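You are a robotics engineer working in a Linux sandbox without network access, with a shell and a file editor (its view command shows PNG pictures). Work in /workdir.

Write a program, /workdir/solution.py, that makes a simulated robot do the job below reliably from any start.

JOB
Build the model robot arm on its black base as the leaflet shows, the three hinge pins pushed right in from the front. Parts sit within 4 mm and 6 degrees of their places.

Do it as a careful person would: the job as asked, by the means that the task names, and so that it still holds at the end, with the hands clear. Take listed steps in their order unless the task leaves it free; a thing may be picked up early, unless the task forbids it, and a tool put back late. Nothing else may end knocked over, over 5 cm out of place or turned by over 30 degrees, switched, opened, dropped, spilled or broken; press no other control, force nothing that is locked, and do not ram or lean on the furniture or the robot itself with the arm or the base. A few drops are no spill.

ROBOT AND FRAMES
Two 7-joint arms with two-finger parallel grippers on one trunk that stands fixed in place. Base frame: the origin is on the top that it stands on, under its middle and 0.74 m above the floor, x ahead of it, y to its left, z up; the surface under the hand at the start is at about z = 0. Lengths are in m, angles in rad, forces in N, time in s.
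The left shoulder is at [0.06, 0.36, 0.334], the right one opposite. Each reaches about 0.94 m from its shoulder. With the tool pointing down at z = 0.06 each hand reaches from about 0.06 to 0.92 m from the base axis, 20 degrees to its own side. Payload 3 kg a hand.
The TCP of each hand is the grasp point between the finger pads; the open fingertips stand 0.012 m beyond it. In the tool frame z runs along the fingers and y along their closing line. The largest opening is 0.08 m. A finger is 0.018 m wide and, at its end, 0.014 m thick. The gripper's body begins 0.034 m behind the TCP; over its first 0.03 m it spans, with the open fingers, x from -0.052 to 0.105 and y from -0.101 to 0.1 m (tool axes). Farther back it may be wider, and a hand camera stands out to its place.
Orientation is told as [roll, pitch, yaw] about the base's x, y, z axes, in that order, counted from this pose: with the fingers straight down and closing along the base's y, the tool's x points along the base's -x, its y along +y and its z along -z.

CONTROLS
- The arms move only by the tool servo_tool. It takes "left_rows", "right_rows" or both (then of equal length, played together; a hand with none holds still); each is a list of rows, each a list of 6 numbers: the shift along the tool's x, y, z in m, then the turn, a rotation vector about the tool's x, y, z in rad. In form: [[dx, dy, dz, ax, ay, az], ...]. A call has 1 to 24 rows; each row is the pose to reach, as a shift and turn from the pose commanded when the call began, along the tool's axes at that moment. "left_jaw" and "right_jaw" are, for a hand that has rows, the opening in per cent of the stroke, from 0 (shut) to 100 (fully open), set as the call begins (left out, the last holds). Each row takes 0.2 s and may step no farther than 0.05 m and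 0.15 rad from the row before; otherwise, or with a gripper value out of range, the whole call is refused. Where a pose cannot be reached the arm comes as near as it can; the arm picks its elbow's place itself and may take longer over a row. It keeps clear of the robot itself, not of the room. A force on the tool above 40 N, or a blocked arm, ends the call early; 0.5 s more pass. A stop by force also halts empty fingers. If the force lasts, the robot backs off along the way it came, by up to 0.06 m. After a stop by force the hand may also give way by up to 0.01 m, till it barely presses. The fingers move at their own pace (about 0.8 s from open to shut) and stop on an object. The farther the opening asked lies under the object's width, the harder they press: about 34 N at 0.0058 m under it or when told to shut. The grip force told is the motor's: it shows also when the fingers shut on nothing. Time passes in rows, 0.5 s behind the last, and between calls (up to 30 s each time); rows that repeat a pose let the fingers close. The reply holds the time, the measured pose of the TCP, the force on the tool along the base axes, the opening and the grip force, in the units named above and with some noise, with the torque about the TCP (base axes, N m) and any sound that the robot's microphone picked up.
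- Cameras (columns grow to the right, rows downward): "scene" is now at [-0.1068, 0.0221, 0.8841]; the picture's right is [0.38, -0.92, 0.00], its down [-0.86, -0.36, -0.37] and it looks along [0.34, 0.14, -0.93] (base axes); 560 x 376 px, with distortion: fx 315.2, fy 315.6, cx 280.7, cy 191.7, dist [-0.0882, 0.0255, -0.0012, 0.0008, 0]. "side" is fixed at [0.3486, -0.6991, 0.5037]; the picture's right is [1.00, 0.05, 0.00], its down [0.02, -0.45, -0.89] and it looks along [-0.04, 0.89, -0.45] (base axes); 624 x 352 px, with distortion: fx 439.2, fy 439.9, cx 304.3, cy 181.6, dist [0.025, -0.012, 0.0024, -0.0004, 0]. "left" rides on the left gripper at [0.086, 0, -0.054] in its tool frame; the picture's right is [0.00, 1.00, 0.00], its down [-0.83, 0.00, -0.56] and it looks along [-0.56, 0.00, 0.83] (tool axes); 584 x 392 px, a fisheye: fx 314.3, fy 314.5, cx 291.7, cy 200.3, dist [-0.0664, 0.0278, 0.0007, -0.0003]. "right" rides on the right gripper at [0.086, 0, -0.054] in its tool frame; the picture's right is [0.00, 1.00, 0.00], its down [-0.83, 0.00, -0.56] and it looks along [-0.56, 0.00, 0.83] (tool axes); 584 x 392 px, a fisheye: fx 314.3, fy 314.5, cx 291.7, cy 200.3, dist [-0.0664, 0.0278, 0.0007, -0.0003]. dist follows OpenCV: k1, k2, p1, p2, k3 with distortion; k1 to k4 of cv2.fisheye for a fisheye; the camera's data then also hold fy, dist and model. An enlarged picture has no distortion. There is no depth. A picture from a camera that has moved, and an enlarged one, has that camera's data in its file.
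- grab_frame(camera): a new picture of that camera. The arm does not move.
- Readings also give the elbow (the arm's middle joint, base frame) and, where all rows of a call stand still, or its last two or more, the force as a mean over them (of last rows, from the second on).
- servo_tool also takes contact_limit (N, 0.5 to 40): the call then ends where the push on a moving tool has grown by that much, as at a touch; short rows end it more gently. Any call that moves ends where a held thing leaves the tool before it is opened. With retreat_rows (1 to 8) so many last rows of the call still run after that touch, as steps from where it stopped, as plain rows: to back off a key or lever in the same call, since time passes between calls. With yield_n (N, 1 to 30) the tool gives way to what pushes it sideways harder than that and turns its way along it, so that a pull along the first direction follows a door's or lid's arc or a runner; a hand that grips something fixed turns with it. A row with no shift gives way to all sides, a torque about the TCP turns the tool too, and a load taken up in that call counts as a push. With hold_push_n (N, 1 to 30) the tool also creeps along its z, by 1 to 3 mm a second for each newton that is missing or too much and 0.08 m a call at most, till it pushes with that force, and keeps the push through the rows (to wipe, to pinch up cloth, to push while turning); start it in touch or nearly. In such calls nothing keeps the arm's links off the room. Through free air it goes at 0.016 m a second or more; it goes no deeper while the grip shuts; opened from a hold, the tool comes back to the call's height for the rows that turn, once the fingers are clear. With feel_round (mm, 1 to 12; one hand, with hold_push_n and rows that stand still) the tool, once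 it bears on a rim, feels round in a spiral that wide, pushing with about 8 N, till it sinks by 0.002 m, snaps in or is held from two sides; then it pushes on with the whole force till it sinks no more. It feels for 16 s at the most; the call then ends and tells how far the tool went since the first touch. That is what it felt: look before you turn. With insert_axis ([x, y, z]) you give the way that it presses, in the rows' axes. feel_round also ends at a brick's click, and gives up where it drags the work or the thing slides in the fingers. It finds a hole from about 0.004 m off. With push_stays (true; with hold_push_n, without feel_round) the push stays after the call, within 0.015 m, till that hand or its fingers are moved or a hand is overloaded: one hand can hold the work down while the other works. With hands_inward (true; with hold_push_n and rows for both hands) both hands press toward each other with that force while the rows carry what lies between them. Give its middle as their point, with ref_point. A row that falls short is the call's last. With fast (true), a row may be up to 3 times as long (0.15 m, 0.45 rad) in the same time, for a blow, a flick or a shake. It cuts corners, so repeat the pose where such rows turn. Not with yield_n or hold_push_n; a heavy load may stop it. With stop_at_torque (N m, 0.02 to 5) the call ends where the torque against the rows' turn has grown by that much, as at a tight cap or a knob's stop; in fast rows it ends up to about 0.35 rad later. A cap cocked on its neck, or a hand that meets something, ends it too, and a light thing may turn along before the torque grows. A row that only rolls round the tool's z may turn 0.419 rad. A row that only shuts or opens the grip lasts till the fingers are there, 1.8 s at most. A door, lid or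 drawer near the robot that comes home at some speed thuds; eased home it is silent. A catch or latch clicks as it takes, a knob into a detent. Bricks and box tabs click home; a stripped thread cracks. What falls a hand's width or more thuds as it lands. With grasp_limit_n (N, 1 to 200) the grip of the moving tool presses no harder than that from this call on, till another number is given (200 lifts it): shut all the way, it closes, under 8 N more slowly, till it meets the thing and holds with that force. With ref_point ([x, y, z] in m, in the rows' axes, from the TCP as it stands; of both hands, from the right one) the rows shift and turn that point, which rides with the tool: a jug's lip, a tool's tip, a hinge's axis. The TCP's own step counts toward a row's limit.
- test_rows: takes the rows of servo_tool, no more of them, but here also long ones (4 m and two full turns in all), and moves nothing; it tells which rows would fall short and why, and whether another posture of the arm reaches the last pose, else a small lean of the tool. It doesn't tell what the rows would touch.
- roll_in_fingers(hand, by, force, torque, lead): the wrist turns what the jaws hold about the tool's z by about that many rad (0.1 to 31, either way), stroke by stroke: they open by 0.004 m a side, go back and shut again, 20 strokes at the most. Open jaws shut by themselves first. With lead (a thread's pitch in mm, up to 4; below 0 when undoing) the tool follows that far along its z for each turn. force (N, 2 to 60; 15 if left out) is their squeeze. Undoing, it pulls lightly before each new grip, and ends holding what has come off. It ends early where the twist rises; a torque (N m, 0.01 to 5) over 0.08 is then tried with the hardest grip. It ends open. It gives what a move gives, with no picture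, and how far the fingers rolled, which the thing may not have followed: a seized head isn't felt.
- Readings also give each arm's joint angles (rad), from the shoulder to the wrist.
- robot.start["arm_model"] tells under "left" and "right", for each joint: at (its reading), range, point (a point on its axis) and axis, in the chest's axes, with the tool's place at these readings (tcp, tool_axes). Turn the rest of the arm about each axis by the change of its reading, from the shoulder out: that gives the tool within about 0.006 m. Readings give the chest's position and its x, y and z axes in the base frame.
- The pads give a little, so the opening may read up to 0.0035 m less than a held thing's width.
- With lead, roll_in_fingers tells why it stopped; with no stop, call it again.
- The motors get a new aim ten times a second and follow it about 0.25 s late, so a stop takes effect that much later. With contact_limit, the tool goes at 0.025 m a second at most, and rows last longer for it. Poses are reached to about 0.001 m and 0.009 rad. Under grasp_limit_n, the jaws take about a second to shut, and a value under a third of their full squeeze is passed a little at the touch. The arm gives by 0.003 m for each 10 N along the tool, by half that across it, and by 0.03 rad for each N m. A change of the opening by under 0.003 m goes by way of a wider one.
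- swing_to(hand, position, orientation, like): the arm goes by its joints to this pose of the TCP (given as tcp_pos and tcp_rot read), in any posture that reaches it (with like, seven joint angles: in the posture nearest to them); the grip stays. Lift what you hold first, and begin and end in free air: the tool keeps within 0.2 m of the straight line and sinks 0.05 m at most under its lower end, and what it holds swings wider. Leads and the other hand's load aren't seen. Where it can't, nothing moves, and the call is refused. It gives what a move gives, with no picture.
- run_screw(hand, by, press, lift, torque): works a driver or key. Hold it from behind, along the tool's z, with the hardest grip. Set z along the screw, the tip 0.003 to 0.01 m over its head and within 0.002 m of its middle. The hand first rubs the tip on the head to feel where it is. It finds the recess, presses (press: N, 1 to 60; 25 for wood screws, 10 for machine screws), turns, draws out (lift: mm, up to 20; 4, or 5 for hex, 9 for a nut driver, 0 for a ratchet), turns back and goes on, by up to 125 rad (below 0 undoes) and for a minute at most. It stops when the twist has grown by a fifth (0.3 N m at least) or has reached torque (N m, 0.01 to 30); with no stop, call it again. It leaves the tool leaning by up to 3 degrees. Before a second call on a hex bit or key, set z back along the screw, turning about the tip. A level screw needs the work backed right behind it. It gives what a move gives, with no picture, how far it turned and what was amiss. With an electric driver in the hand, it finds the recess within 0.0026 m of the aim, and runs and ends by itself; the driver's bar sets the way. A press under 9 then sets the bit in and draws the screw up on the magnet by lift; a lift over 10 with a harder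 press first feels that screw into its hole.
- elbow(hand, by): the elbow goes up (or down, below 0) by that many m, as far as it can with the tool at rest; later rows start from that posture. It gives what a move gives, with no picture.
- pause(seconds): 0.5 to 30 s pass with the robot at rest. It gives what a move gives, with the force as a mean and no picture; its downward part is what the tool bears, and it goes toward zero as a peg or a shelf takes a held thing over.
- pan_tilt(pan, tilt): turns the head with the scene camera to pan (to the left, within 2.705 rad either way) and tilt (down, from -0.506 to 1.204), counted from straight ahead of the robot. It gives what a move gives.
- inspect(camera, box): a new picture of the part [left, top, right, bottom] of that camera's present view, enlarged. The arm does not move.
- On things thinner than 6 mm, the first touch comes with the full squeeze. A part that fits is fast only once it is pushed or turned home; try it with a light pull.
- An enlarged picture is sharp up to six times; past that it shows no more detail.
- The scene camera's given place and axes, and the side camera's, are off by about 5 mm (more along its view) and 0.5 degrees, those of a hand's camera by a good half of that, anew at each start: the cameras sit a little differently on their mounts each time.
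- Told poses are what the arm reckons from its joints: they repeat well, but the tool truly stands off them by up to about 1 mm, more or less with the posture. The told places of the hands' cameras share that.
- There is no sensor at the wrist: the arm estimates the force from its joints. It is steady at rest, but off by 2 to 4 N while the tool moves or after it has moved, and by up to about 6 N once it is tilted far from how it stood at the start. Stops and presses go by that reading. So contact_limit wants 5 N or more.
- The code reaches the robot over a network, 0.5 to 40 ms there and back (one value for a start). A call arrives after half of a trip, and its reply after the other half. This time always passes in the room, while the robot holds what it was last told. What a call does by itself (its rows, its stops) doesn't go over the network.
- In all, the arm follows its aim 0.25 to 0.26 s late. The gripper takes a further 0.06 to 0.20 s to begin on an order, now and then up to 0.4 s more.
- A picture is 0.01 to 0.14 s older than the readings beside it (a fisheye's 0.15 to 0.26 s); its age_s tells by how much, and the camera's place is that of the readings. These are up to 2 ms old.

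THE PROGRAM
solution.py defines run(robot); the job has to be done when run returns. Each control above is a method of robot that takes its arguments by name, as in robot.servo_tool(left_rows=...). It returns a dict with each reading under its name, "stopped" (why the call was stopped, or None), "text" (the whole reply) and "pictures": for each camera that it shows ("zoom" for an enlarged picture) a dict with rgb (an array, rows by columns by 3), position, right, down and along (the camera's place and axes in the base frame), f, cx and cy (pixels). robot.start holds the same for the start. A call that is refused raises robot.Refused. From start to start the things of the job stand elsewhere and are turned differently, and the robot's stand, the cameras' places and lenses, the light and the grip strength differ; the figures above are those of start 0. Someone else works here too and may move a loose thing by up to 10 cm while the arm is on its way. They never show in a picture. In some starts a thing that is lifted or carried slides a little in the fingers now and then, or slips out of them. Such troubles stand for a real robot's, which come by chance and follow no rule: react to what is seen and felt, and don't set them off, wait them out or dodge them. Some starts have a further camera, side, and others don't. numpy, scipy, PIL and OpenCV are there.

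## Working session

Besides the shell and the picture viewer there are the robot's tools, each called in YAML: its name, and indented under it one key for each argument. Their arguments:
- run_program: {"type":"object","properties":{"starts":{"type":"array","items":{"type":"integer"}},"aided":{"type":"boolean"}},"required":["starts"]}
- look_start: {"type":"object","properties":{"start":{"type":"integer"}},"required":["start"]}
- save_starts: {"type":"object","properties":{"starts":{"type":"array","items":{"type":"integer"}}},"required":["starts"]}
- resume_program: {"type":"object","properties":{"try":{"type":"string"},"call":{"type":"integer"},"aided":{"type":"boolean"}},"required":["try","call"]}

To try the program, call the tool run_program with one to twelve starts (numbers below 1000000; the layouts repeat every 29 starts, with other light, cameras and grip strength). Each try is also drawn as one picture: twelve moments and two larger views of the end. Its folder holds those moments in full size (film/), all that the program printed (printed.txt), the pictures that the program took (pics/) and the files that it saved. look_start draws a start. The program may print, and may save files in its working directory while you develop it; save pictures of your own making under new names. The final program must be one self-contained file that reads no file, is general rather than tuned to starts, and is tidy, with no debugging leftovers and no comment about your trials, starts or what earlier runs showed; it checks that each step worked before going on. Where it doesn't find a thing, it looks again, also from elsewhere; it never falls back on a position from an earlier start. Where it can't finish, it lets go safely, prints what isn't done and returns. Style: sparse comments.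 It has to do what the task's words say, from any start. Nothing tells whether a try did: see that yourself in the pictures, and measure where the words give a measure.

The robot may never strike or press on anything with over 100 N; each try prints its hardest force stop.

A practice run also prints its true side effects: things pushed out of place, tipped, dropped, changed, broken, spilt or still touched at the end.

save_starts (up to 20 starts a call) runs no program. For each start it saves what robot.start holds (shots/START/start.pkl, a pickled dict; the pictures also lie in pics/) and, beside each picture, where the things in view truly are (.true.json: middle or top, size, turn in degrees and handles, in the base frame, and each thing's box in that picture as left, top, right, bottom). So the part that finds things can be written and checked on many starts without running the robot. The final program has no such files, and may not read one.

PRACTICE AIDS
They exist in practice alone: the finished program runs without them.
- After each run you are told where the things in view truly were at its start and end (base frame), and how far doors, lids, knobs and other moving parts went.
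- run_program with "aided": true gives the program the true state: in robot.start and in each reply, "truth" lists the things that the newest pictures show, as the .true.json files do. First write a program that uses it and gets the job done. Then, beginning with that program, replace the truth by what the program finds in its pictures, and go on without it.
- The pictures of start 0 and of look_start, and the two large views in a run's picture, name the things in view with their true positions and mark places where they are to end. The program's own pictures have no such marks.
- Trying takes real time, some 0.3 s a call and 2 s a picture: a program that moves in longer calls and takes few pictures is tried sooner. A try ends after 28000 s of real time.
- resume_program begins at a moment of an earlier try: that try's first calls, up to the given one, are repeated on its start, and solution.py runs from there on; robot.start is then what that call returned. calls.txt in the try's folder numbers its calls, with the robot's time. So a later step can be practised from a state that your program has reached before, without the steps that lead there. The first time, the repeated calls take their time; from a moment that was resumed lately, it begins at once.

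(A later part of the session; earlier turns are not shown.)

```bash
cd /workdir; cat src/b_parts.py; cat /tmp/t25.py
```

```text
# ---------------------------------------------------------------- the kit and the leaflet

def at(x=0.0, y=0.0, z=0.0, R=None):
    return pose(R, np.array([x, y, z]) * MM)


def spins(n):
    return [pose(rz(2 * np.pi * k / n)) for k in range(n)]


class Pinch:
    """A place on a part for the pads: middle, closing axis, width, how unwelcome it is, how near the fingertips."""

    def __init__(self, middle, axis, width, cost=0.0, shallow=0.0):
        self.middle, self.axis, self.width, self.cost = np.array(middle) * MM, axis, width * MM, cost
        self.shallow = shallow * MM


class Kind:
    """A sort of part: the turns that leave it the same, how it may lie, and the slots it has for other parts."""

    def __init__(self, name, shape, turns=None, pinches=(), count=1, stance=None, sides=(), slots=(), twins=()):
        self.name, self.shape, self.pinches, self.count, self.slots = name, shape, pinches, count, slots
        self.stances = [pose(swing_between(down, -EZ), (shape.corners @ down).max() * EZ)
                        for down in unit(np.array([-EZ, *sides]))]
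        if stance is not None:
            self.stances[0] = stance
        self.round = turns is None
        self.turns = np.array(spins(24) if self.round else turns)
        self.twins = [np.eye(4), *twins]

    def alike(self, T):
        """The poses that are the same as T for this part; of a round one that lies, some have a level y."""
        if self.round and abs(T[2, 2]) < 0.95:
            T = T @ pose(rz(np.arctan2(T[2, 1], T[2, 0])))
        return T @ self.turns

    def nearest(self, T, wanted):
        """The pose that is the same as T for this part and nearest to the wanted one."""
        if self.round:
            return pose(swing_between(wanted[:3, 2], T[:3, 2]) @ wanted[:3, :3], T[:3, 3])
        return max(T @ self.turns, key=lambda S: np.trace(S[:3, :3].T @ wanted[:3, :3]))


def cross_hole(x, z, half, hosts=(0,)):
    return [mouth(circle(4.6) + (x, z), 1, side * half, side, hosts) for side in (-1, 1)]


HALF_TURN_X, HALF_TURN_Y, HALF_TURN_Z = (pose(R(np.pi)) for R in (rx, ry, rz))
LEVEL = rx(np.pi / 2)

BASE = Kind("base", Shape(
    [box((-72.2, 60), 50, (0, 17.9), "black", 0.6), lathe([(32.9, 17), (32.9, 35.6)], "black", 0.6),
     box(12, 12, (35, 64), "grey", 1.0)],
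    [mouth(circle(6.55) + (-52.4, 0), 2, 17.9, 1)]), spins(1), [Pinch((0, 0, 52), EY, 24), Pinch((0, 0, 52), EX, 24)])

RING = Kind("dial ring", Shape(
    [lathe([(29.5, 0), (29.5, 10)], "yellow", 0.6)],
    [mouth(rectangle(12.5, 12.5), 2, 10, 1), mouth(rectangle(12.5, 12.5), 2, 0, -1)]), spins(4),
    [Pinch(rz(a * DEG) @ (x, 0, z), rz(a * DEG) @ EY, 59, cost + 0.1 * (a > 0))
     for x, z, cost in ((0, 11, 0.0), (0, 13.5, 0.5), (7, 13.5, 1.0), (13, 13.5, 2.2)) for a in range(0, 90, 15)])

TURRET = Kind("turret", Shape(
    [lathe([(31, 0), (31, 25.5)], "grey", 0.8), box(23, 20, (25, 64), "grey", 0.6)]
    + [prism([(-23, 25), (23, 25), (23, 64), (17, 70), (-17, 70), (-23, 64)], 1, (s * 10.4, s * 20), "grey", 0.6)
       for s in (-1, 1)],
    cross_hole(0, 50.3, 20, (1, 2, 3))
    + [mouth(rectangle(18.6, 10.6), 2, 64, 1, (1,)), mouth(rectangle(12.5, 12.5), 2, 0, -1)]), spins(2),
    [Pinch((0, 0, 54), EY, 40), Pinch((0, 0, 42), EY, 40, 0.2), Pinch((0, 0, 52), EX, 46, 0.1),
     Pinch((0, 0, 42), EX, 46, 0.3)], sides=[EZ, (0, 4, 1)])

LOWER_ARM = Kind("lower arm", Shape(
    [prism(rectangle(18, 55.2, 2.1), 1, (-10, 10), "teal", 1.0)], cross_hole(0, 31.1, 10) + cross_hole(0, -31.1, 10)),
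    [np.eye(4), HALF_TURN_X, HALF_TURN_Y, HALF_TURN_Z],
    [Pinch((0, y, z), EX, 36, cost) for z, cost in ((40, 0.0), (28, 0.1), (16, 0.3), (0, 0.5)) for y in (-4, 4)]
    + [Pinch((0, 0, 42), EY, 20, 0.2), Pinch((0, 0, 20), EY, 20, 0.4)], stance=at(z=10, R=LEVEL), sides=[EX, EZ])

ELBOW = Kind("elbow housing", Shape(
    [box(24, 20, (5, 78), "grey", 0.6), lathe([(16, 77), (16, 90)], "grey", 0.8),
     prism([(-23, -16), (-23, 16), (-66, 16), (-70, 12), (-70, -12), (-66, -16)], 2, (42, 56), "grey", 1.0)]
    + [prism([(-24, 5), (-19, 0), (19, 0), (24, 5), (24, 9), (-24, 9)], 1, (s * 10.4, s * 20), "grey", 0.6)
       for s in (-1, 1)],
    cross_hole(0, 18, 20) + [mouth(circle(6.6), 2, 90, 1, (1,)), mouth(circle(6.6) + (-53.1, 0), 2, 56, 1, (2,)),
                             mouth(rectangle(10.5, (49.5, 70.3)), 0, 24, 1), mouth(rectangle(18.6, 10.6), 2, 5, -1)]),
    spins(1),
    [Pinch((0, 0, 65), EY, 40), Pinch((0, 0, 52), EY, 40, 0.2), Pinch((0, 0, 36), EY, 40, 0.4),
     Pinch((0, -6, 27), EX, 48, 0.8), Pinch((0, 6, 27), EX, 48, 0.8)]
    + [Pinch((0, 0, z), rz(a * DEG) @ EY, 32, 1.0) for a in range(0, 180, 15) for z in (87.5, 90.5)], sides=[EY, -EY, EX])

FOREARM = Kind("forearm", Shape(
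    [box((-22.8, 21.2), 16, 16, "teal", 3.8), prism(rectangle((0, 52.8), 12, 1.2), 1, (-10, 10), "teal", 0.8),
     box((-52.7, 0), 10, 10, "teal", 1.0)], cross_hole(37, 0, 10, (1,))),
    spins(1),
    [Pinch((x, 0, 0), EY, 32, cost) for x, cost in ((8, 0.0), (0, 0.1))]
    + [Pinch((x, 0, 7), EY, 32, 0.3) for x in (-10, 0, 8)]
    + [Pinch((42, 0, 2), EY, 20, 0.5), Pinch((-40, 0, 2), EY, 20, 1.0), Pinch((8, 0, 0), EZ, 32, 0.5)], sides=[EY],
    twins=[HALF_TURN_Z, pose(LEVEL), pose(LEVEL) @ HALF_TURN_Y])

WRIST = Kind("wrist housing", Shape(
    [prism(np.r_[circle(20) + (52, 0), [(0.3, 20), (0.3, -20)]], 2, (-17.9, 17.9), "grey", 0.6)],
    cross_hole(16, 0, 20) + [mouth(circle(10.55) + (54, 0), 2, 17.9 * s, s) for s in (-1, 1)]
    + [mouth(rectangle(10.4, 12.6), 0, 0.3, -1)]), spins(1),
    [Pinch((38, 0, 0), EY, 40), Pinch((28, 0, 0), EY, 40, 0.1), Pinch((32, 0, 0), EZ, 36, 0.5),
     Pinch((36.1, 0, 12), EX, 71.7, 1.5)]
    + [Pinch((x, 0, 9), EY, 40, 0.3) for x in (12, 30, 48)], sides=[EY, -EX])

MOTOR = Kind("axis motor", Shape(
    [lathe([(14, 16.5), (14, 38), (12, 40)], "black"), lathe([(14, 10.1), (14, 16.5)], "metal", 0.4),
     lathe([(3.2, 0), (6, 2.4), (6, 11)], "metal")], [band(14, 16.5, (0, 1))]),
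    pinches=[Pinch((0, 0, 27), EY, 28), Pinch((0, 0, 34), EY, 28, 0.2), Pinch((0, 0, 37), EY, 28, 1.0, 3.0),
             Pinch((0, 0, 20), EZ, 40, 2.0)],
    count=3, sides=[EX, EZ])

FLANGE = Kind("tool flange", Shape(
    [lathe([(15, 24.5), (15, 35.2), (14.2, 36)], "grey"), lathe([(8.5, 0), (10, 1.5), (10, 25)], "grey")],
    [mouth(circle(7.5), 2, 36, 1)]),
    pinches=[Pinch((0, 0, 35), EY, 30), Pinch((0, 0, 38.5), EY, 30, 0.2), Pinch((0, 0, 30), EY, 30, 0.5),
             Pinch((0, 0, 12), EY, 20, 2.0), Pinch((0, 0, 18), EZ, 36, 2.0)],
    sides=[(23, 0, -5), EZ])

PIN = Kind("hinge pin", Shape(
    [lathe([(8.9, 43.2), (8.9, 54.8), (7.7, 56)], "blue"), lathe([(1.4, 0), (4, 5), (4, 44)], "metal")]),
    pinches=[Pinch((0, 0, 54), EY, 18), Pinch((0, 0, 57), EY, 18, 0.3), Pinch((0, 0, 57), EY, 18, 0.7, 3.5),
             Pinch((0, 0, 51), EY, 18, 1.2, 3.5), Pinch((0, 0, 30), EY, 8, 2.5, 3.5), Pinch((0, 0, 18), EY, 8, 3.0, 3.5)],
    count=3, stance=at(z=14, R=LEVEL), sides=[(39, 0, -5), EZ])

STYLUS = Kind("stylus", Shape(
    [lathe([(7, 66), (7, 82), (5, 84)], "red"), lathe([(1.5, 0), (4.9, 7.6), (4.9, 67)], "red")]),
    pinches=[Pinch((0, 0, 77), EY, 14), Pinch((0, 0, 80), EY, 14, 0.1), Pinch((0, 0, 77), EY, 14, 0.8, 4.5),
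             Pinch((0, 0, 45), EY, 9.8, 2.5, 4.5)],
    stance=at(z=4), sides=[(28, 0, -1)])

RACK = Kind("parts rack", Shape(
    [box(135, 20, (0, 14), "white"), lathe([(9.5, 13), (9.5, 36)], "white", at=(122, 0))],
    [mouth(circle(r) + (x, 0), 2, 14, 1) for x, r in ((-103, 6.6), (-45, 6.6), (13, 6.6), (69, 10.5))]), spins(1),
    slots=[(STYLUS, at(122, 0, 4))])

PIN_REST = Kind("pin rest", Shape(
    [box(75, 16, (0, 10), "white")]
    + [box(x, 16, (9, 16), "white") for x in ((-75, -54.5), (-45.5, -4.5), (4.5, 45.5), (54.5, 75))]), spins(2),
    slots=[(PIN, S @ at(x, 25.6, 14, LEVEL)) for x in (-50, 0, 50) for S in spins(2)])

PARTS = (RING, LOWER_ARM, FOREARM, ELBOW, TURRET, WRIST, MOTOR, FLANGE, STYLUS, PIN)
KIT = (BASE, RACK, PIN_REST, *PARTS)


class Step:
    """A part's place on its host, the way it goes in (host's axes) and how deep (mm)."""

    def __init__(self, title, kind, host, place, way, depth):
        self.title, self.kind, self.host, self.place, self.way, self.depth = title, kind, host, place, way, depth * MM
        self.level = not way[2]


LEAFLET = (
    Step("dial ring", RING, BASE, at(z=36), -EZ, 28),
    Step("turret", TURRET, BASE, at(z=46), -EZ, 18),
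    Step("lower arm", LOWER_ARM, TURRET, at(z=81.3), -EZ, 44),
    Step("shoulder pin", PIN, TURRET, at(0, 23, 50.3, LEVEL), EY, 43),
    Step("elbow housing", ELBOW, LOWER_ARM, at(z=13.1), -EZ, 42),
    Step("elbow pin", PIN, ELBOW, at(0, 23, 18, LEVEL), EY, 43),
    Step("base motor", MOTOR, BASE, at(-52.4, 0, 8), -EZ, 10),
    Step("shelf motor", MOTOR, ELBOW, at(-53.1, 0, 46), -EZ, 10),
    Step("top motor", MOTOR, ELBOW, at(0, 0, 80), -EZ, 10),
    Step("forearm", FOREARM, ELBOW, at(47, 0, 60), -EX, 30),
    Step("wrist housing", WRIST, FOREARM, at(21), -EX, 32),
    Step("wrist pin", PIN, WRIST, at(16, 23, 0, LEVEL), EY, 43),
    Step("tool flange", FLANGE, WRIST, at(54, 0, -6.5), -EZ, 24.5),
    Step("stylus", STYLUS, FLANGE, at(z=-30), -EZ, 66),
)
exec(open('/workdir/dev/sim.py').read().split("if __name__")[0])
run='035_start20'
j=setup(20); j.table=Table(pickle.load(open(f'/workdir/runs/{run}/map.pkl','rb'))[0])
end=pickle.load(open(f'/workdir/runs/{run}/end.pkl','rb')); steps={s.title:s for s in LEAFLET}
pin=Part(PIN,shifted(PIN.stances[2],np.array([.46,.479,0])))
j.parts=[Part(NAMES[k],T,st and steps[st]) for k,st,T in end if st or k!='hinge pin']+[pin]
for xy in ((.46,.479),(.3,-.35),(.5,-.1),(.2,.1)):
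    pin.T=shifted(PIN.stances[2],np.array([*xy,0])); pin.moves=0; pin.due=None; j.put_off=set()
    for _ in range(4):
        t0=time.time(); tr=j.plan()
        if not tr: print('none'); break
        t=tr[0]; print(t.part.kind.name,t.goal.step and t.goal.step.title,t.take.T[:3,2],t.put.T[:3,2],t.goal.T[:3,2],t.goal.middle,t.grip.T[2,3],round(time.time()-t0))
        if t.goal.step: break
        t.part.moves+=1; t.part.T=shifted(t.goal.T,-t.goal.corners[:,2].min()*EZ)
```

```bash
cd /workdir; cat src/e_plan.py; cat dev/sim.py
```

```text
# ---------------------------------------------------------------- free space

AMPLE, SHY = 40 * MM, 12 * MM
UP, DOWN_TO_TABLE = 40 * MM * EZ, 25 * MM * EZ
ON_TABLE, PROPPED = spread([10, 10, 1.0], [0.3, 0.3, 10]), spread(8, 20)


class Part:
    def __init__(self, kind, T, step=None, prior=ON_TABLE):
        self.kind, self.T, self.step, self.prior = kind, T, step, prior
        self.due, self.outward, self.examined = None, UP, len(kind.twins) == 1
        self.moves = self.presses = 0

    @property
    def middle(self):
        return apply(self.T, self.kind.shape.middle)

    @property
    def corners(self):
        return apply(self.T, self.kind.shape.corners)

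    def same(self, kind, T):
        shift, angle = gap(self.T, kind.nearest(T, self.T))
        return kind is self.kind and shift < 10 * MM and angle < 20 * DEG


class Table:
    """How far it is to the things on the table other than the kit, given a map of how high they may be."""
    CELL, LAYER = 4 * MM, 8 * MM
    X, Y, Z = np.arange(-0.24, 1.0, CELL), np.arange(-1.0, 1.16, CELL), np.arange(0, 0.62, LAYER)
    CELLS = np.stack(np.meshgrid(X, Y, [0.0], indexing="ij"), -1)[:, :, 0]
    LEVELS = np.array([0, 16, 40, 70, 100, 140, 180, 225, 275, 370, 480, 1500]) * MM

    def __init__(self, height):
        self.field = np.full((len(self.Z), *height.shape), 255, np.uint8)
        for floor, level in zip(self.LEVELS, self.LEVELS[1:]):
            away = cv2.distanceTransform((height <= floor).astype(np.uint8), cv2.DIST_L2, 5).clip(0, 1000) * self.CELL
            for k in np.flatnonzero(self.Z < level + 0.13):
                if k == 0 or self.Z[k] > level:
                    layer = (np.hypot(away, max(self.Z[k] - level, 0)) / MM).clip(0, 255).astype(np.uint8)
                np.minimum(self.field[k], layer, out=self.field[k])

    @classmethod
    def index(cls, x, y):
        return tuple(((v - axis[0]) / cls.CELL + 0.5).clip(0, len(axis) - 1).astype(int)
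                     for v, axis in ((x, cls.X), (y, cls.Y)))

    def floor(self, places):
        return self.field[(0, *self.index(*places.T[:2]))] * MM

    def room(self, x, y, z):
        layer = (z / self.LAYER + 0.5).clip(0, len(self.Z) - 1).astype(int)
        return np.minimum(self.field[(layer, *self.index(x, y))] * MM, z)


class Obstacles:
    """The table and solids; each solid is taken as a box whose upright edges may be rounded."""

    def __init__(self, table, placed):
        self.table, placed = table, placed + MAST_FOOT * bool(table)
        self.axes = np.reshape([T[:3, :3] for _, T in placed], (-1, 3, 3))
        self.middles = np.reshape([apply(T, solid.middle) for solid, T in placed], (-1, 3))
        self.halves = np.reshape([solid.half for solid, _ in placed], (-1, 3))
        self.roundings = [solid.rounding for solid, _ in placed]
        self.extents = np.einsum("nij,nj->ni", abs(self.axes), self.halves)

    def room(self, points, radii=0.0, ample=AMPLE):
        xyz = np.ascontiguousarray(points.reshape(-1, 3).T)
        reach = ample + np.max(radii)
        room = self.table.room(*xyz) if self.table else np.full(xyz.shape[1], reach)
        lows, highs = self.middles - self.extents - reach, self.middles + self.extents + reach
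        for k in np.flatnonzero(((lows < xyz.max(1)) & (highs > xyz.min(1))).all(1)):
            i = np.flatnonzero((xyz[2] < highs[k, 2]) & (xyz[1] > lows[k, 1]) & (xyz[1] < highs[k, 1])
                               & (xyz[0] > lows[k, 0]) & (xyz[0] < highs[k, 0]))
            if len(i):
                u, v, w = abs(self.axes[k].T @ (xyz[:, i] - self.middles[k, :, None])) - self.halves[k, :, None]
                r = self.roundings[k]
                room[i] = np.minimum(room[i], past_corner(past_corner(u + r, v + r) - r, w))
        return np.minimum(room.reshape(points.shape[:-1]) - radii, ample)


def past_corner(u, v):
    far = np.maximum(u, v)
    return np.where(np.minimum(u, v) > 0, np.sqrt(u * u + v * v), far)


def placed(parts):
    return [(solid, part.T) for part in parts for solid in part.kind.shape.solids]


def between_balls(points, radii, others, other_radii):
    points, others = points.astype(np.float32), others.astype(np.float32)
    square = dot(points, points)[..., None, :] - 2 * others @ points.swapaxes(-1, -2) + dot(others, others)[..., None]
    return (np.sqrt(np.maximum(square, 0)) - other_radii[:, None].astype(np.float32)).min(-2) - radii


def moved_balls(T, balls):
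    return np.c_[apply(T, balls[:, :3]), balls[:, 3]]


def load_balls(shape, T):
    """Balls that cover a shape at T."""
    balls = []
    for solid in shape.solids:
        counts = np.ceil(solid.half / (11 * MM)).astype(int)
        cell = solid.half / counts
        for index in np.ndindex(*counts):
            balls.append([*(solid.middle - solid.half + (2 * np.array(index) + 1) * cell), 0.85 * norm(cell)])
    return moved_balls(T, np.array(balls))


class Space:
    """What one arm has to keep clear of: obstacles, the rest of the robot, and itself."""
    LEVERS = np.array([0.75, 0.75, 0.5, 0.55, 0.25, 0.28, 0.14])

    def __init__(self, arm, obstacles, robot_balls, shy=SHY):
        self.arm, self.obstacles, self.shy = arm, obstacles, shy
        self.others = np.vstack([robot_balls, (np.array(MAST[8:]) - [0, 0, 0, 8]) * MM])

    def room(self, q, gear, touching=False):
        """Clearance of each ball of the arm and of the gear on its tool; touching gear may near the obstacles."""
        arm, n = self.arm, len(self.arm.radii)
        (points, radii), owner = arm.balls(q, gear), np.r_[arm.owner, [7] * len(gear)]
        room = np.full(points.shape[:2], AMPLE)
        span = slice(5, n if touching else None)
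        room[:, span] = self.obstacles.room(points[:, span], radii[span])
        own = between_balls(points, radii, self.others[:, :3], self.others[:, 3])
        low = owner >= 4
        own[:, low] = np.minimum(own[:, low], between_balls(points[:, low], radii[low], arm.foot[:, :3], arm.foot[:, 3]))
        for moving, fixed in (((owner == 4) & (np.arange(len(owner)) > 21), owner <= 1),
                              (owner >= 5, owner <= 2), (owner == 7, (owner == 3) | (np.arange(len(owner)) == 20))):
            gaps = between_balls(points[:, moving], radii[moving], points[:, fixed], radii[fixed])
            own[:, moving] = np.minimum(own[:, moving], gaps)
        return np.minimum(room, own - self.shy)

    def route(self, start, goal, gear, margin, lane, known=()):
        """Postures to swing through, or None; the tool strays by lane at most, and known postures are tried first."""
        ends = np.array([start, goal])
        tight, (here, there) = self.room(ends, gear) - 2 * MM, self.arm.frames(ends)[:, 6, :3, 3]
        line = np.linspace(here, there, 12)

        def length(a, b):
            return norm((a - b) * self.LEVERS, axis=-1)

        def free(q):
            ramp = 0.1 * np.maximum(length(q[:, None], ends) - 0.02, 0)
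            need = np.minimum((tight + ramp[..., None]).min(1), margin)
            off = self.arm.frames(q)[:, 6:, :3, 3] - line
            return (self.room(q, gear) >= need).all(1) & (norm(off, axis=2).min(1) < lane)

        def farthest(a, b):
            q = np.linspace(a, b, int(length(a, b) / 0.012) + 2)
            ok = free(q[::4])
            ok = free(q) if ok.all() else free(q[:4 * ok.argmin() + 1])
            return b if ok.all() else q[max(ok.argmin() - 3, 0)]

        def grow(tree, q):
            chain = tree[length(np.array([c[-1] for c in tree]), q).argmin()]
            end = farthest(chain[-1], q)
            if end is q or length(end, chain[-1]) > 0.02:
                tree.append(chain := chain + [end])
            return chain

        def vias():
            yield from [goal, *known]
            rng = np.random.default_rng(int(margin / MM))
            for sigma in np.repeat([0.15, 0.25, 0.4, 0.6, 0.9, 1.2], 2):
                share = rng.uniform(-0.1, 1.1, (60, 1))
                q = start + share * (goal - start) + rng.normal(0, sigma, (60, 7))
                if lane < np.inf:
                    q = self.arm.pulled(q, here + share * (there - here) + lane * rng.normal(0.3 * EZ, 0.35, (60, 3)))
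                q = np.clip(q, self.arm.low + 0.1, self.arm.high - 0.1)
                q = q[free(q)]
                yield from q[np.argsort(length(q, start) + length(q, goal))[:12]]

        trees = [[start]], [[goal]]
        for via, side in ((via, side) for via in vias() for side in (0, 1)):
            one = grow(trees[side], via)
            two = grow(trees[1 - side], one[-1])
            if one[-1] is two[-1]:
                rest, path = (one + two[-2::-1])[::1 - 2 * side], [start]
                while len(rest) > 1:
                    rest = rest[next(k for k in range(len(rest))[::-1] if k == 1 or farthest(rest[0], rest[k]) is rest[k]):]
                    path.append(rest[0])
                return self.split(path)
        return None

    def split(self, path):
        """Cuts a path into swings along which the tool keeps near a straight line."""
        out = []
        for a, b in zip(path, path[1:]):
            p = self.arm.frames(np.linspace(a, b, 17))[:, 6, :3, 3]
            astray = norm(p - np.linspace(p[0], p[-1], 17), axis=1).max()
            if astray > 0.14 or p[:, 2].min() < min(p[0, 2], p[-1, 2]) - 0.03:
                out += self.split([a, (a + b) / 2, b])
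            else:
                out.append(b)
        return out


# ---------------------------------------------------------------- grips and reaches

PAD_MIDDLE = 3.5 * MM
PAD = np.array([(x, 0, z) for x in np.linspace(-8, 8, 17) for z in np.linspace(-4, 11, 9)]) * MM
SKEWS = np.array([0, -12, 12, -24, 24, -34, 34]) * DEG
SKEWABLE = {TURRET: 5, ELBOW: 5, WRIST: 7, FOREARM: 7, LOWER_ARM: 7}
EASY = np.array([0, 0.1, 0, 2.0, 0, 1.05, -0.785])


def shortfall(value, enough):
    return np.maximum(1 - value / enough, 0) ** 2


class Grip:
    """The tool's pose in a part's frame."""

    def __init__(self, T, width, cost=0.0):
        self.T, self.width, self.cost = T, width, cost


@functools.cache
def grips_of(kind):
    grips, known = [], np.zeros((1, 4, 4))
    for pinch in kind.pinches:
        found = []
        for angle in np.arange(0, 360, 5 if kind.round else 10) * DEG:
            z = turn(pinch.axis * angle) @ (EX if pinch.axis[2] else EZ)
            for y in (pinch.axis, -pinch.axis):
                T = pose(np.c_[np.cross(y, z), y, z], pinch.middle - (PAD_MIDDLE + pinch.shallow) * z)
                if (kind.shape.distance(apply(T, both_fingers(FINGER_SKIN, pinch.width + 2 * MM))).min() > 0.5 * MM
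                        and kind.shape.distance(apply(T, HAND_SKIN)).min() > 5 * MM):
                    found.append((T, (kind.shape.distance(apply(T, both_fingers(PAD, pinch.width))) < 0.4 * MM).mean()))
        best = max((touch for _, touch in found), default=0)
        for T, touch in found:
            if touch > 0.7 * best and abs(known - T).max((1, 2)).min() > 1e-4:
                grips.append(Grip(T, pinch.width, pinch.cost + 0.5 * (1 - touch / best)))
                known = np.vstack([known, kind.turns @ T])
    return grips


def skewed(tools, skew):
    """Tool poses turned about the upright through their pads."""
    tools, pads = tools.copy(), tools[..., :3, 3] + PAD_MIDDLE * tools[..., :3, 2]
    tools[..., :3, :3] = rz(skew) @ tools[..., :3, :3]
    tools[..., :3, 3] = pads - PAD_MIDDLE * tools[..., :3, 2]
    return tools


def span(width, skew):
    """How far apart the pads stand on a part that lies askew between them."""
    return width / np.cos(skew) + 20 * MM * np.tan(abs(skew))


def skew_cost(skew):
    return (skew != 0) * 1.5 + 3 * abs(skew)


def lean_cost(poses):
    lean = np.arccos(np.clip(-poses[..., 2, 2], -1, 1))
    return np.where(lean < 101 * DEG, 0.35 * (lean / (45 * DEG)) ** 2, np.inf)


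def posture_cost(arm, q):
    away = (q * arm.signs - EASY) * [0.1, 0.15, 0.2, 0.1, 0.15, 0.12, 0.1]
    return dot(away, away) + shortfall(arm.slack(q), 0.35)


def straight(A, B, step=20 * MM):
    shift, angle = gap(A, B)
    n = max(1, int(np.ceil(max(shift / step, angle / 0.1))))
    return [blend(A, B, (k + 1) / n) for k in range(n)]


def through(poses, step):
    return [poses[0]] + [T for A, B in zip(poses, poses[1:]) for T in straight(A, B, step)]


class Reach:
    """A swing to the start of a trail of postures, then straight moves through before, T and after."""

    def __init__(self, before, T, after, opening, skew, trails, costs):
        self.before, self.T, self.after, self.opening, self.skew = before, T, after, opening, skew
        self.trails, self.costs, self.cost, self.trail = trails, costs, costs.min(), trails[costs.argmin()]


def squeeze_cost(room):
    """The cost of the room (poses, points) left round the fingers and round the hand's body."""
    fingers, body = room
    cost = 0.6 * shortfall(fingers, 6 * MM) + 2 * shortfall(body, 18 * MM)
    return np.where((fingers > MM) & (body > 4 * MM), cost, np.inf)


class Visit:
    """Ways for a hand to take a part at a pose, or to put it there; outward is the shift that frees the part.

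    costs holds an estimate for each grip and each turn of the part; improve makes a grip's best one firmer."""

    def __init__(self, space, part, outward, taking, grips=None, askew=False):
        self.space, self.obstacles, self.part, self.outward, self.taking = space, space.obstacles, part, outward, taking
        self.grips = grips or grips_of(part.kind)
        self.own = np.array([grip.cost for grip in self.grips])
        self.tools = part.kind.alike(part.T) @ np.array([grip.T for grip in self.grips])[:, None]
        self.itself = Obstacles(None, placed([part]))
        skews = SKEWS[:SKEWABLE.get(part.kind, 1) if askew else 1]
        self.skews = np.repeat(skews, self.tools.shape[1])
        self.tools = np.concatenate([skewed(self.tools, skew) for skew in skews], 1)
        self.extra = np.broadcast_to(skew_cost(self.skews), self.tools.shape[:2])
        for T in space.arm.shunned:
            off = self.tools - T
            self.extra = self.extra + 1.5 * np.exp(-(off[..., :3, :3] ** 2).sum((2, 3)) / 0.4 - (off[..., 3] ** 2).sum(2) / 0.002)
        self.costs = lean_cost(self.tools) + 0.4 + self.extra
        self.least, self.stage, self.reaches = self.costs.min(1), np.zeros(len(self.grips), int), {}

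    def squeeze(self, poses, points, fingers):
        room = self.obstacles.room(carried(poses, points), ample=18 * MM)
        return squeeze_cost((room[:, :fingers].min(1), room[:, fingers:].min(1)))

    def arm_cost(self, q, gear):
        arm, room = self.space.arm, self.space.room(q, gear, True).min(1)
        return (posture_cost(arm, q) + np.where(room > 0, 1.5 * shortfall(room, 30 * MM), np.inf)
                + 2 * shortfall(arm.nimbleness(q), 0.09))

    def improve(self, g, most):
        """Works on grip g if it has not passed stage most yet; tells whether it did."""
        grip, costs, arm = self.grips[g], self.costs[g], self.space.arm
        live, k = np.flatnonzero(np.isfinite(costs)), costs.argmin()
        if self.stage[g] > most or (g, k) in self.reaches:
            return False
        if self.stage[g] == 0:
            costs[live] += self.squeeze(self.tools[g, live], hand_corners(grip.width + 7 * MM), 2 * len(FINGER_CORNERS))
        elif self.stage[g] == 1:
            q, index = arm.solve(self.tools[g, live], 20 if len(live) > 2 else 48)
            least = np.full(len(live), np.inf)
            if len(q):
                np.minimum.at(least, index, self.arm_cost(q, hand_balls(grip.width, arm.side)))
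            costs[live] += least - 0.45
        else:
            reach = self.reaches[g, k] = self.reach(self.tools[g, k], grip, self.skews[k])
            costs[k] = reach.cost - 0.4 + self.extra[g, k] if reach else np.inf
        self.least[g], self.stage[g] = costs.min(), min(self.stage[g] + 1, 2)
        return True

    def hand_cost(self, poses, width, empty):
        """The cost of passing through these poses with the fingers that far apart."""
        poses, skin = np.array(through(poses, 13 * MM)), hand_skin(width)
        if empty and self.itself.room(carried(poses, skin), ample=2 * MM).min() < 1.5 * MM:
            return np.inf
        return self.squeeze(poses, skin, 2 * len(FINGER_SKIN)).max()

    def loaded_path(self, T, grip):
        """The way from T out into free air with the part in the hand, and its cost."""
        free = shifted(T, self.outward)
        cost, best = self.hand_cost([T, free], grip.width, False), (np.inf, None)
        load = load_balls(self.part.kind.shape, free @ inv(grip.T))
        hand = moved_balls(free, hand_balls(grip.width, 1))
        back = -T[:3, 2]
        for k, way in enumerate((unit(self.outward), back, EZ, unit(back * [1, 1, 0.1])) if cost < np.inf else ()):
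            shifts = np.linspace(0, 40 * MM, 4)[:, None, None] * way
            room = self.obstacles.room(load[:, :3] + shifts, load[:, 3]).min(1)
            end = min(room[-1], self.obstacles.room(hand[:, :3] + shifts[-1], hand[:, 3]).min())
            extra = 0.05 * k + 0.6 * shortfall(end, 25 * MM)
            if room.min() > min(room[0] - MM, 5 * MM) and cost + extra < best[0] - 0.05:
                away = shifted(free, shifts[-1, 0])
                total = max(cost, self.hand_cost([free, away], grip.width, False)) + extra
                best = min(best, (total, [free, away]), key=lambda b: b[0])
        return best

    def empty_path(self, T, width):
        """The way from T out into free air with open fingers, their opening, and its cost."""
        best = (np.inf, None, None)
        for k, way in enumerate((-T[:3, 2], unit(self.outward), EZ)):
            for spare, extra in ((9, 0), (6, 0.1), (3.5, 0.35)):
                if extra + 0.2 * k < best[0] - 0.1:
                    opening, away = min(width + 2 * spare * MM, STROKE), shifted(T, 75 * MM * way)
                    total = self.hand_cost([T, away], opening, True) + extra + 0.2 * k
                    best = min(best, (total, [away], opening), key=lambda b: b[0])
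        return best

    def reach(self, T, grip, skew):
        if skew:
            swept = apply(T @ inv(grip.T), self.part.kind.shape.points[::10])
            if self.obstacles.room(np.c_[swept[:, :2], np.maximum(swept[:, 2], 8 * MM)]).min() < 3 * MM:
                return None
        first, loaded = self.loaded_path(T, grip)
        second, empty, opening = self.empty_path(T, span(grip.width, skew)) if loaded else (np.inf, None, None)
        if not empty:
            return None
        before, after = (empty, loaded) if self.taking else (loaded[::-1], empty)
        arm, gear = self.space.arm, hand_balls(opening, self.space.arm.side)
        q = arm.solve(before[0])[0]
        costs = self.arm_cost(q, gear) if len(q) else np.array([np.inf])
        if costs.min() == np.inf:
            return None
        trails, ok = arm.follow(q[np.argsort(costs)[:min(14, np.isfinite(costs).sum())]],
                                through(before + [T] + after, 30 * MM))
        if not ok.any():
            return None
        costs = self.arm_cost(trails[ok].reshape(-1, 7), gear).reshape(ok.sum(), -1).max(1)
        costs += max(first, second) + 0.3 * min(first, second) + lean_cost(T)
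        return Reach(before, T, after, opening, skew, trails[ok], costs) if costs.min() < np.inf else None


class Slide(Visit):
    """Ways for a hand to take a part and to slide it over the table to a goal."""

    def __init__(self, space, part, goal):
        super().__init__(space, part, UP, True)
        self.change = goal @ inv(part.T)

    def loaded_path(self, T, grip):
        end = self.change @ T
        poses = [end, shifted(end, -75 * MM * end[:3, 2])]
        return self.hand_cost([T, *poses], grip.width + 30 * MM, False), poses


class Transfer:
    """One grip for the visits of a leg: to take a part, to put it somewhere, or both."""

    def __init__(self, leg, g):
        self.hand, self.grip, self.part, self.goal = leg[0].space.arm, leg[0].grips[g], leg[0].part, leg[-1].part
        take, put = self.take, self.put = [v.reaches[g, v.costs[g].argmin()] for v in (leg[0], leg[-1])]
        if len(leg) > 1:
            costs = take.costs[:, None] + put.costs + 0.06 * abs(take.trails[:, None, -1] - put.trails[:, 0]).sum(2)
            i, k = np.unravel_index(costs.argmin(), costs.shape)
            take.trail, put.trail = take.trails[i], put.trails[k]
        else:
            put.trail = put.trails[np.argmin(put.costs + 0.06 * abs(put.trails[:, 0] - self.hand.q).sum(1))]


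def cheapest(options, limit):
    """The cost and the transfers of the best option; an option is an extra cost and the legs to go one by one."""

    def totals(leg):
        return leg[0].own + sum(visit.least for visit in leg)

    def total(n):
        return options[n][0] + sum(totals(leg).min() for leg in options[n][1])

    queue = sorted((total(n), n) for n in range(len(options)))
    while queue and queue[0][0] < limit:
        cost, n = queue[0]
        chosen = [(leg, totals(leg).argmin()) for leg in options[n][1]]
        if total(n) <= cost and not any(visit.improve(g, stage) for stage in range(3)
                                        for leg, g in chosen[::-1] for visit in leg[::-1]):
            return total(n), [Transfer(leg, g) for leg, g in chosen]
        heapq.heapreplace(queue, (total(n), n))
    return np.inf, None
"""offline rehearsal of the planner on true layouts"""
exec(open('/workdir/dev/sv.py').read())
import os
def setup(s):
    d=pickle.load(open(f'/workdir/shots/{s}/start.pkl','rb')); ts=things(s)
    class R: start=d
    j=Planner(R)
    for h in j.hands: h.q=PARKED.copy()
    if os.path.exists(f'/workdir/dev/map{s}.pkl'):
        h,ps=pickle.load(open(f'/workdir/dev/map{s}.pkl','rb')); j.parts=[Part(NAMES[n],T) for n,T in ps]
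    else:
        j.parts=true_parts(ts); h=np.zeros(Table.CELLS.shape[:2]); x,y=Table.CELLS[...,0],Table.CELLS[...,1]
        pins=[p for p in j.parts if p.kind is PIN]; mid=sorted(pins,key=lambda p:p.middle[1])[1]
        j.parts.append(Part(PIN_REST,mid.T@inv(at(0,25.6,14,LEVEL))))
        for t in ts:
            T=pose(rz(t['yaw']*DEG),t['centre'][:2]+[0])
            if t['name']=='leaflet': paint(h,T,(-.21,.21),(-.1,.1),lambda p:np.clip((p[...,1]+.105)*1.9,.06,.27)); paint(h,T,(-.22,.22),(.1,.4),.27)
            if t['name']=='stylus': j.parts.append(Part(RACK,T@at(-122))); paint(h,T,(.2,.7),(.05,.3),.27); paint(h,T,(.13,.7),(-.13,.05),.04)
        edge=max(p.middle[1] for p in j.parts)+.15; h[y>edge]=.14; h[(y>edge+.06)&(x>.34)]=.48
        h[x>.785]=1.5; h[(x<-.08)&(h==0)]=.016
        for c,r in (((0,.36),.1),((0,-.36),.1),((-.03,0),.07)): h[(np.hypot(x-c[0],y-c[1])<r)&(h==0)]=.016
    j.table=Table(h); return j
ln=lambda T:np.arccos(np.clip(-T[2,2],-1,1))/DEG
SH=[]
def note(*a):
    if a[0]=='  plan': SH.append(a[2])
def run(s):
    j=setup(s); B=j.base; t0=time.time()
    line=f'{s:2d} {B.T[0,3]:.2f},{B.T[1,3]:.2f},{heading(B.T)/DEG:4.0f} '
    for n in range(40):
        if not j.undone(): break
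        tr=j.plan(); st=j.undone()[0]
        if not tr:
            line+=f' !!{st.title}'; part=j.loose(st.kind)[0]; part.T=j.goal(st); part.step=st; continue
        line+=''.join(f' <shy{x:.0f}>' for x in SH[-1:] if x<12); SH.clear()
        t=tr[0]; c=t.grip.cost+t.take.cost+t.put.cost-.8
        if t.goal.step: line+=f' {c:.1f}'; t.part.step=st
        else:
            line+=f' [{t.part.kind.name[:5]} {c:.1f}'+(f' {twist_to(t.part.T,j.siting[1],t.part.T[:3,3])[[0,1,5]]*[1e3,1e3,1/DEG]}'.replace('  ',' ') if t.part.kind is BASE else '')+']'; t.part.moves+=1
        t.part.T=j.siting[1] if t.part.kind is BASE else t.goal.T
    print(line,f'{time.time()-t0:.0f}s',flush=True)
if __name__=='__main__' and 'sim.py' in sys.argv[0]:
    for s in map(int,sys.argv[1:]): run(s)
```

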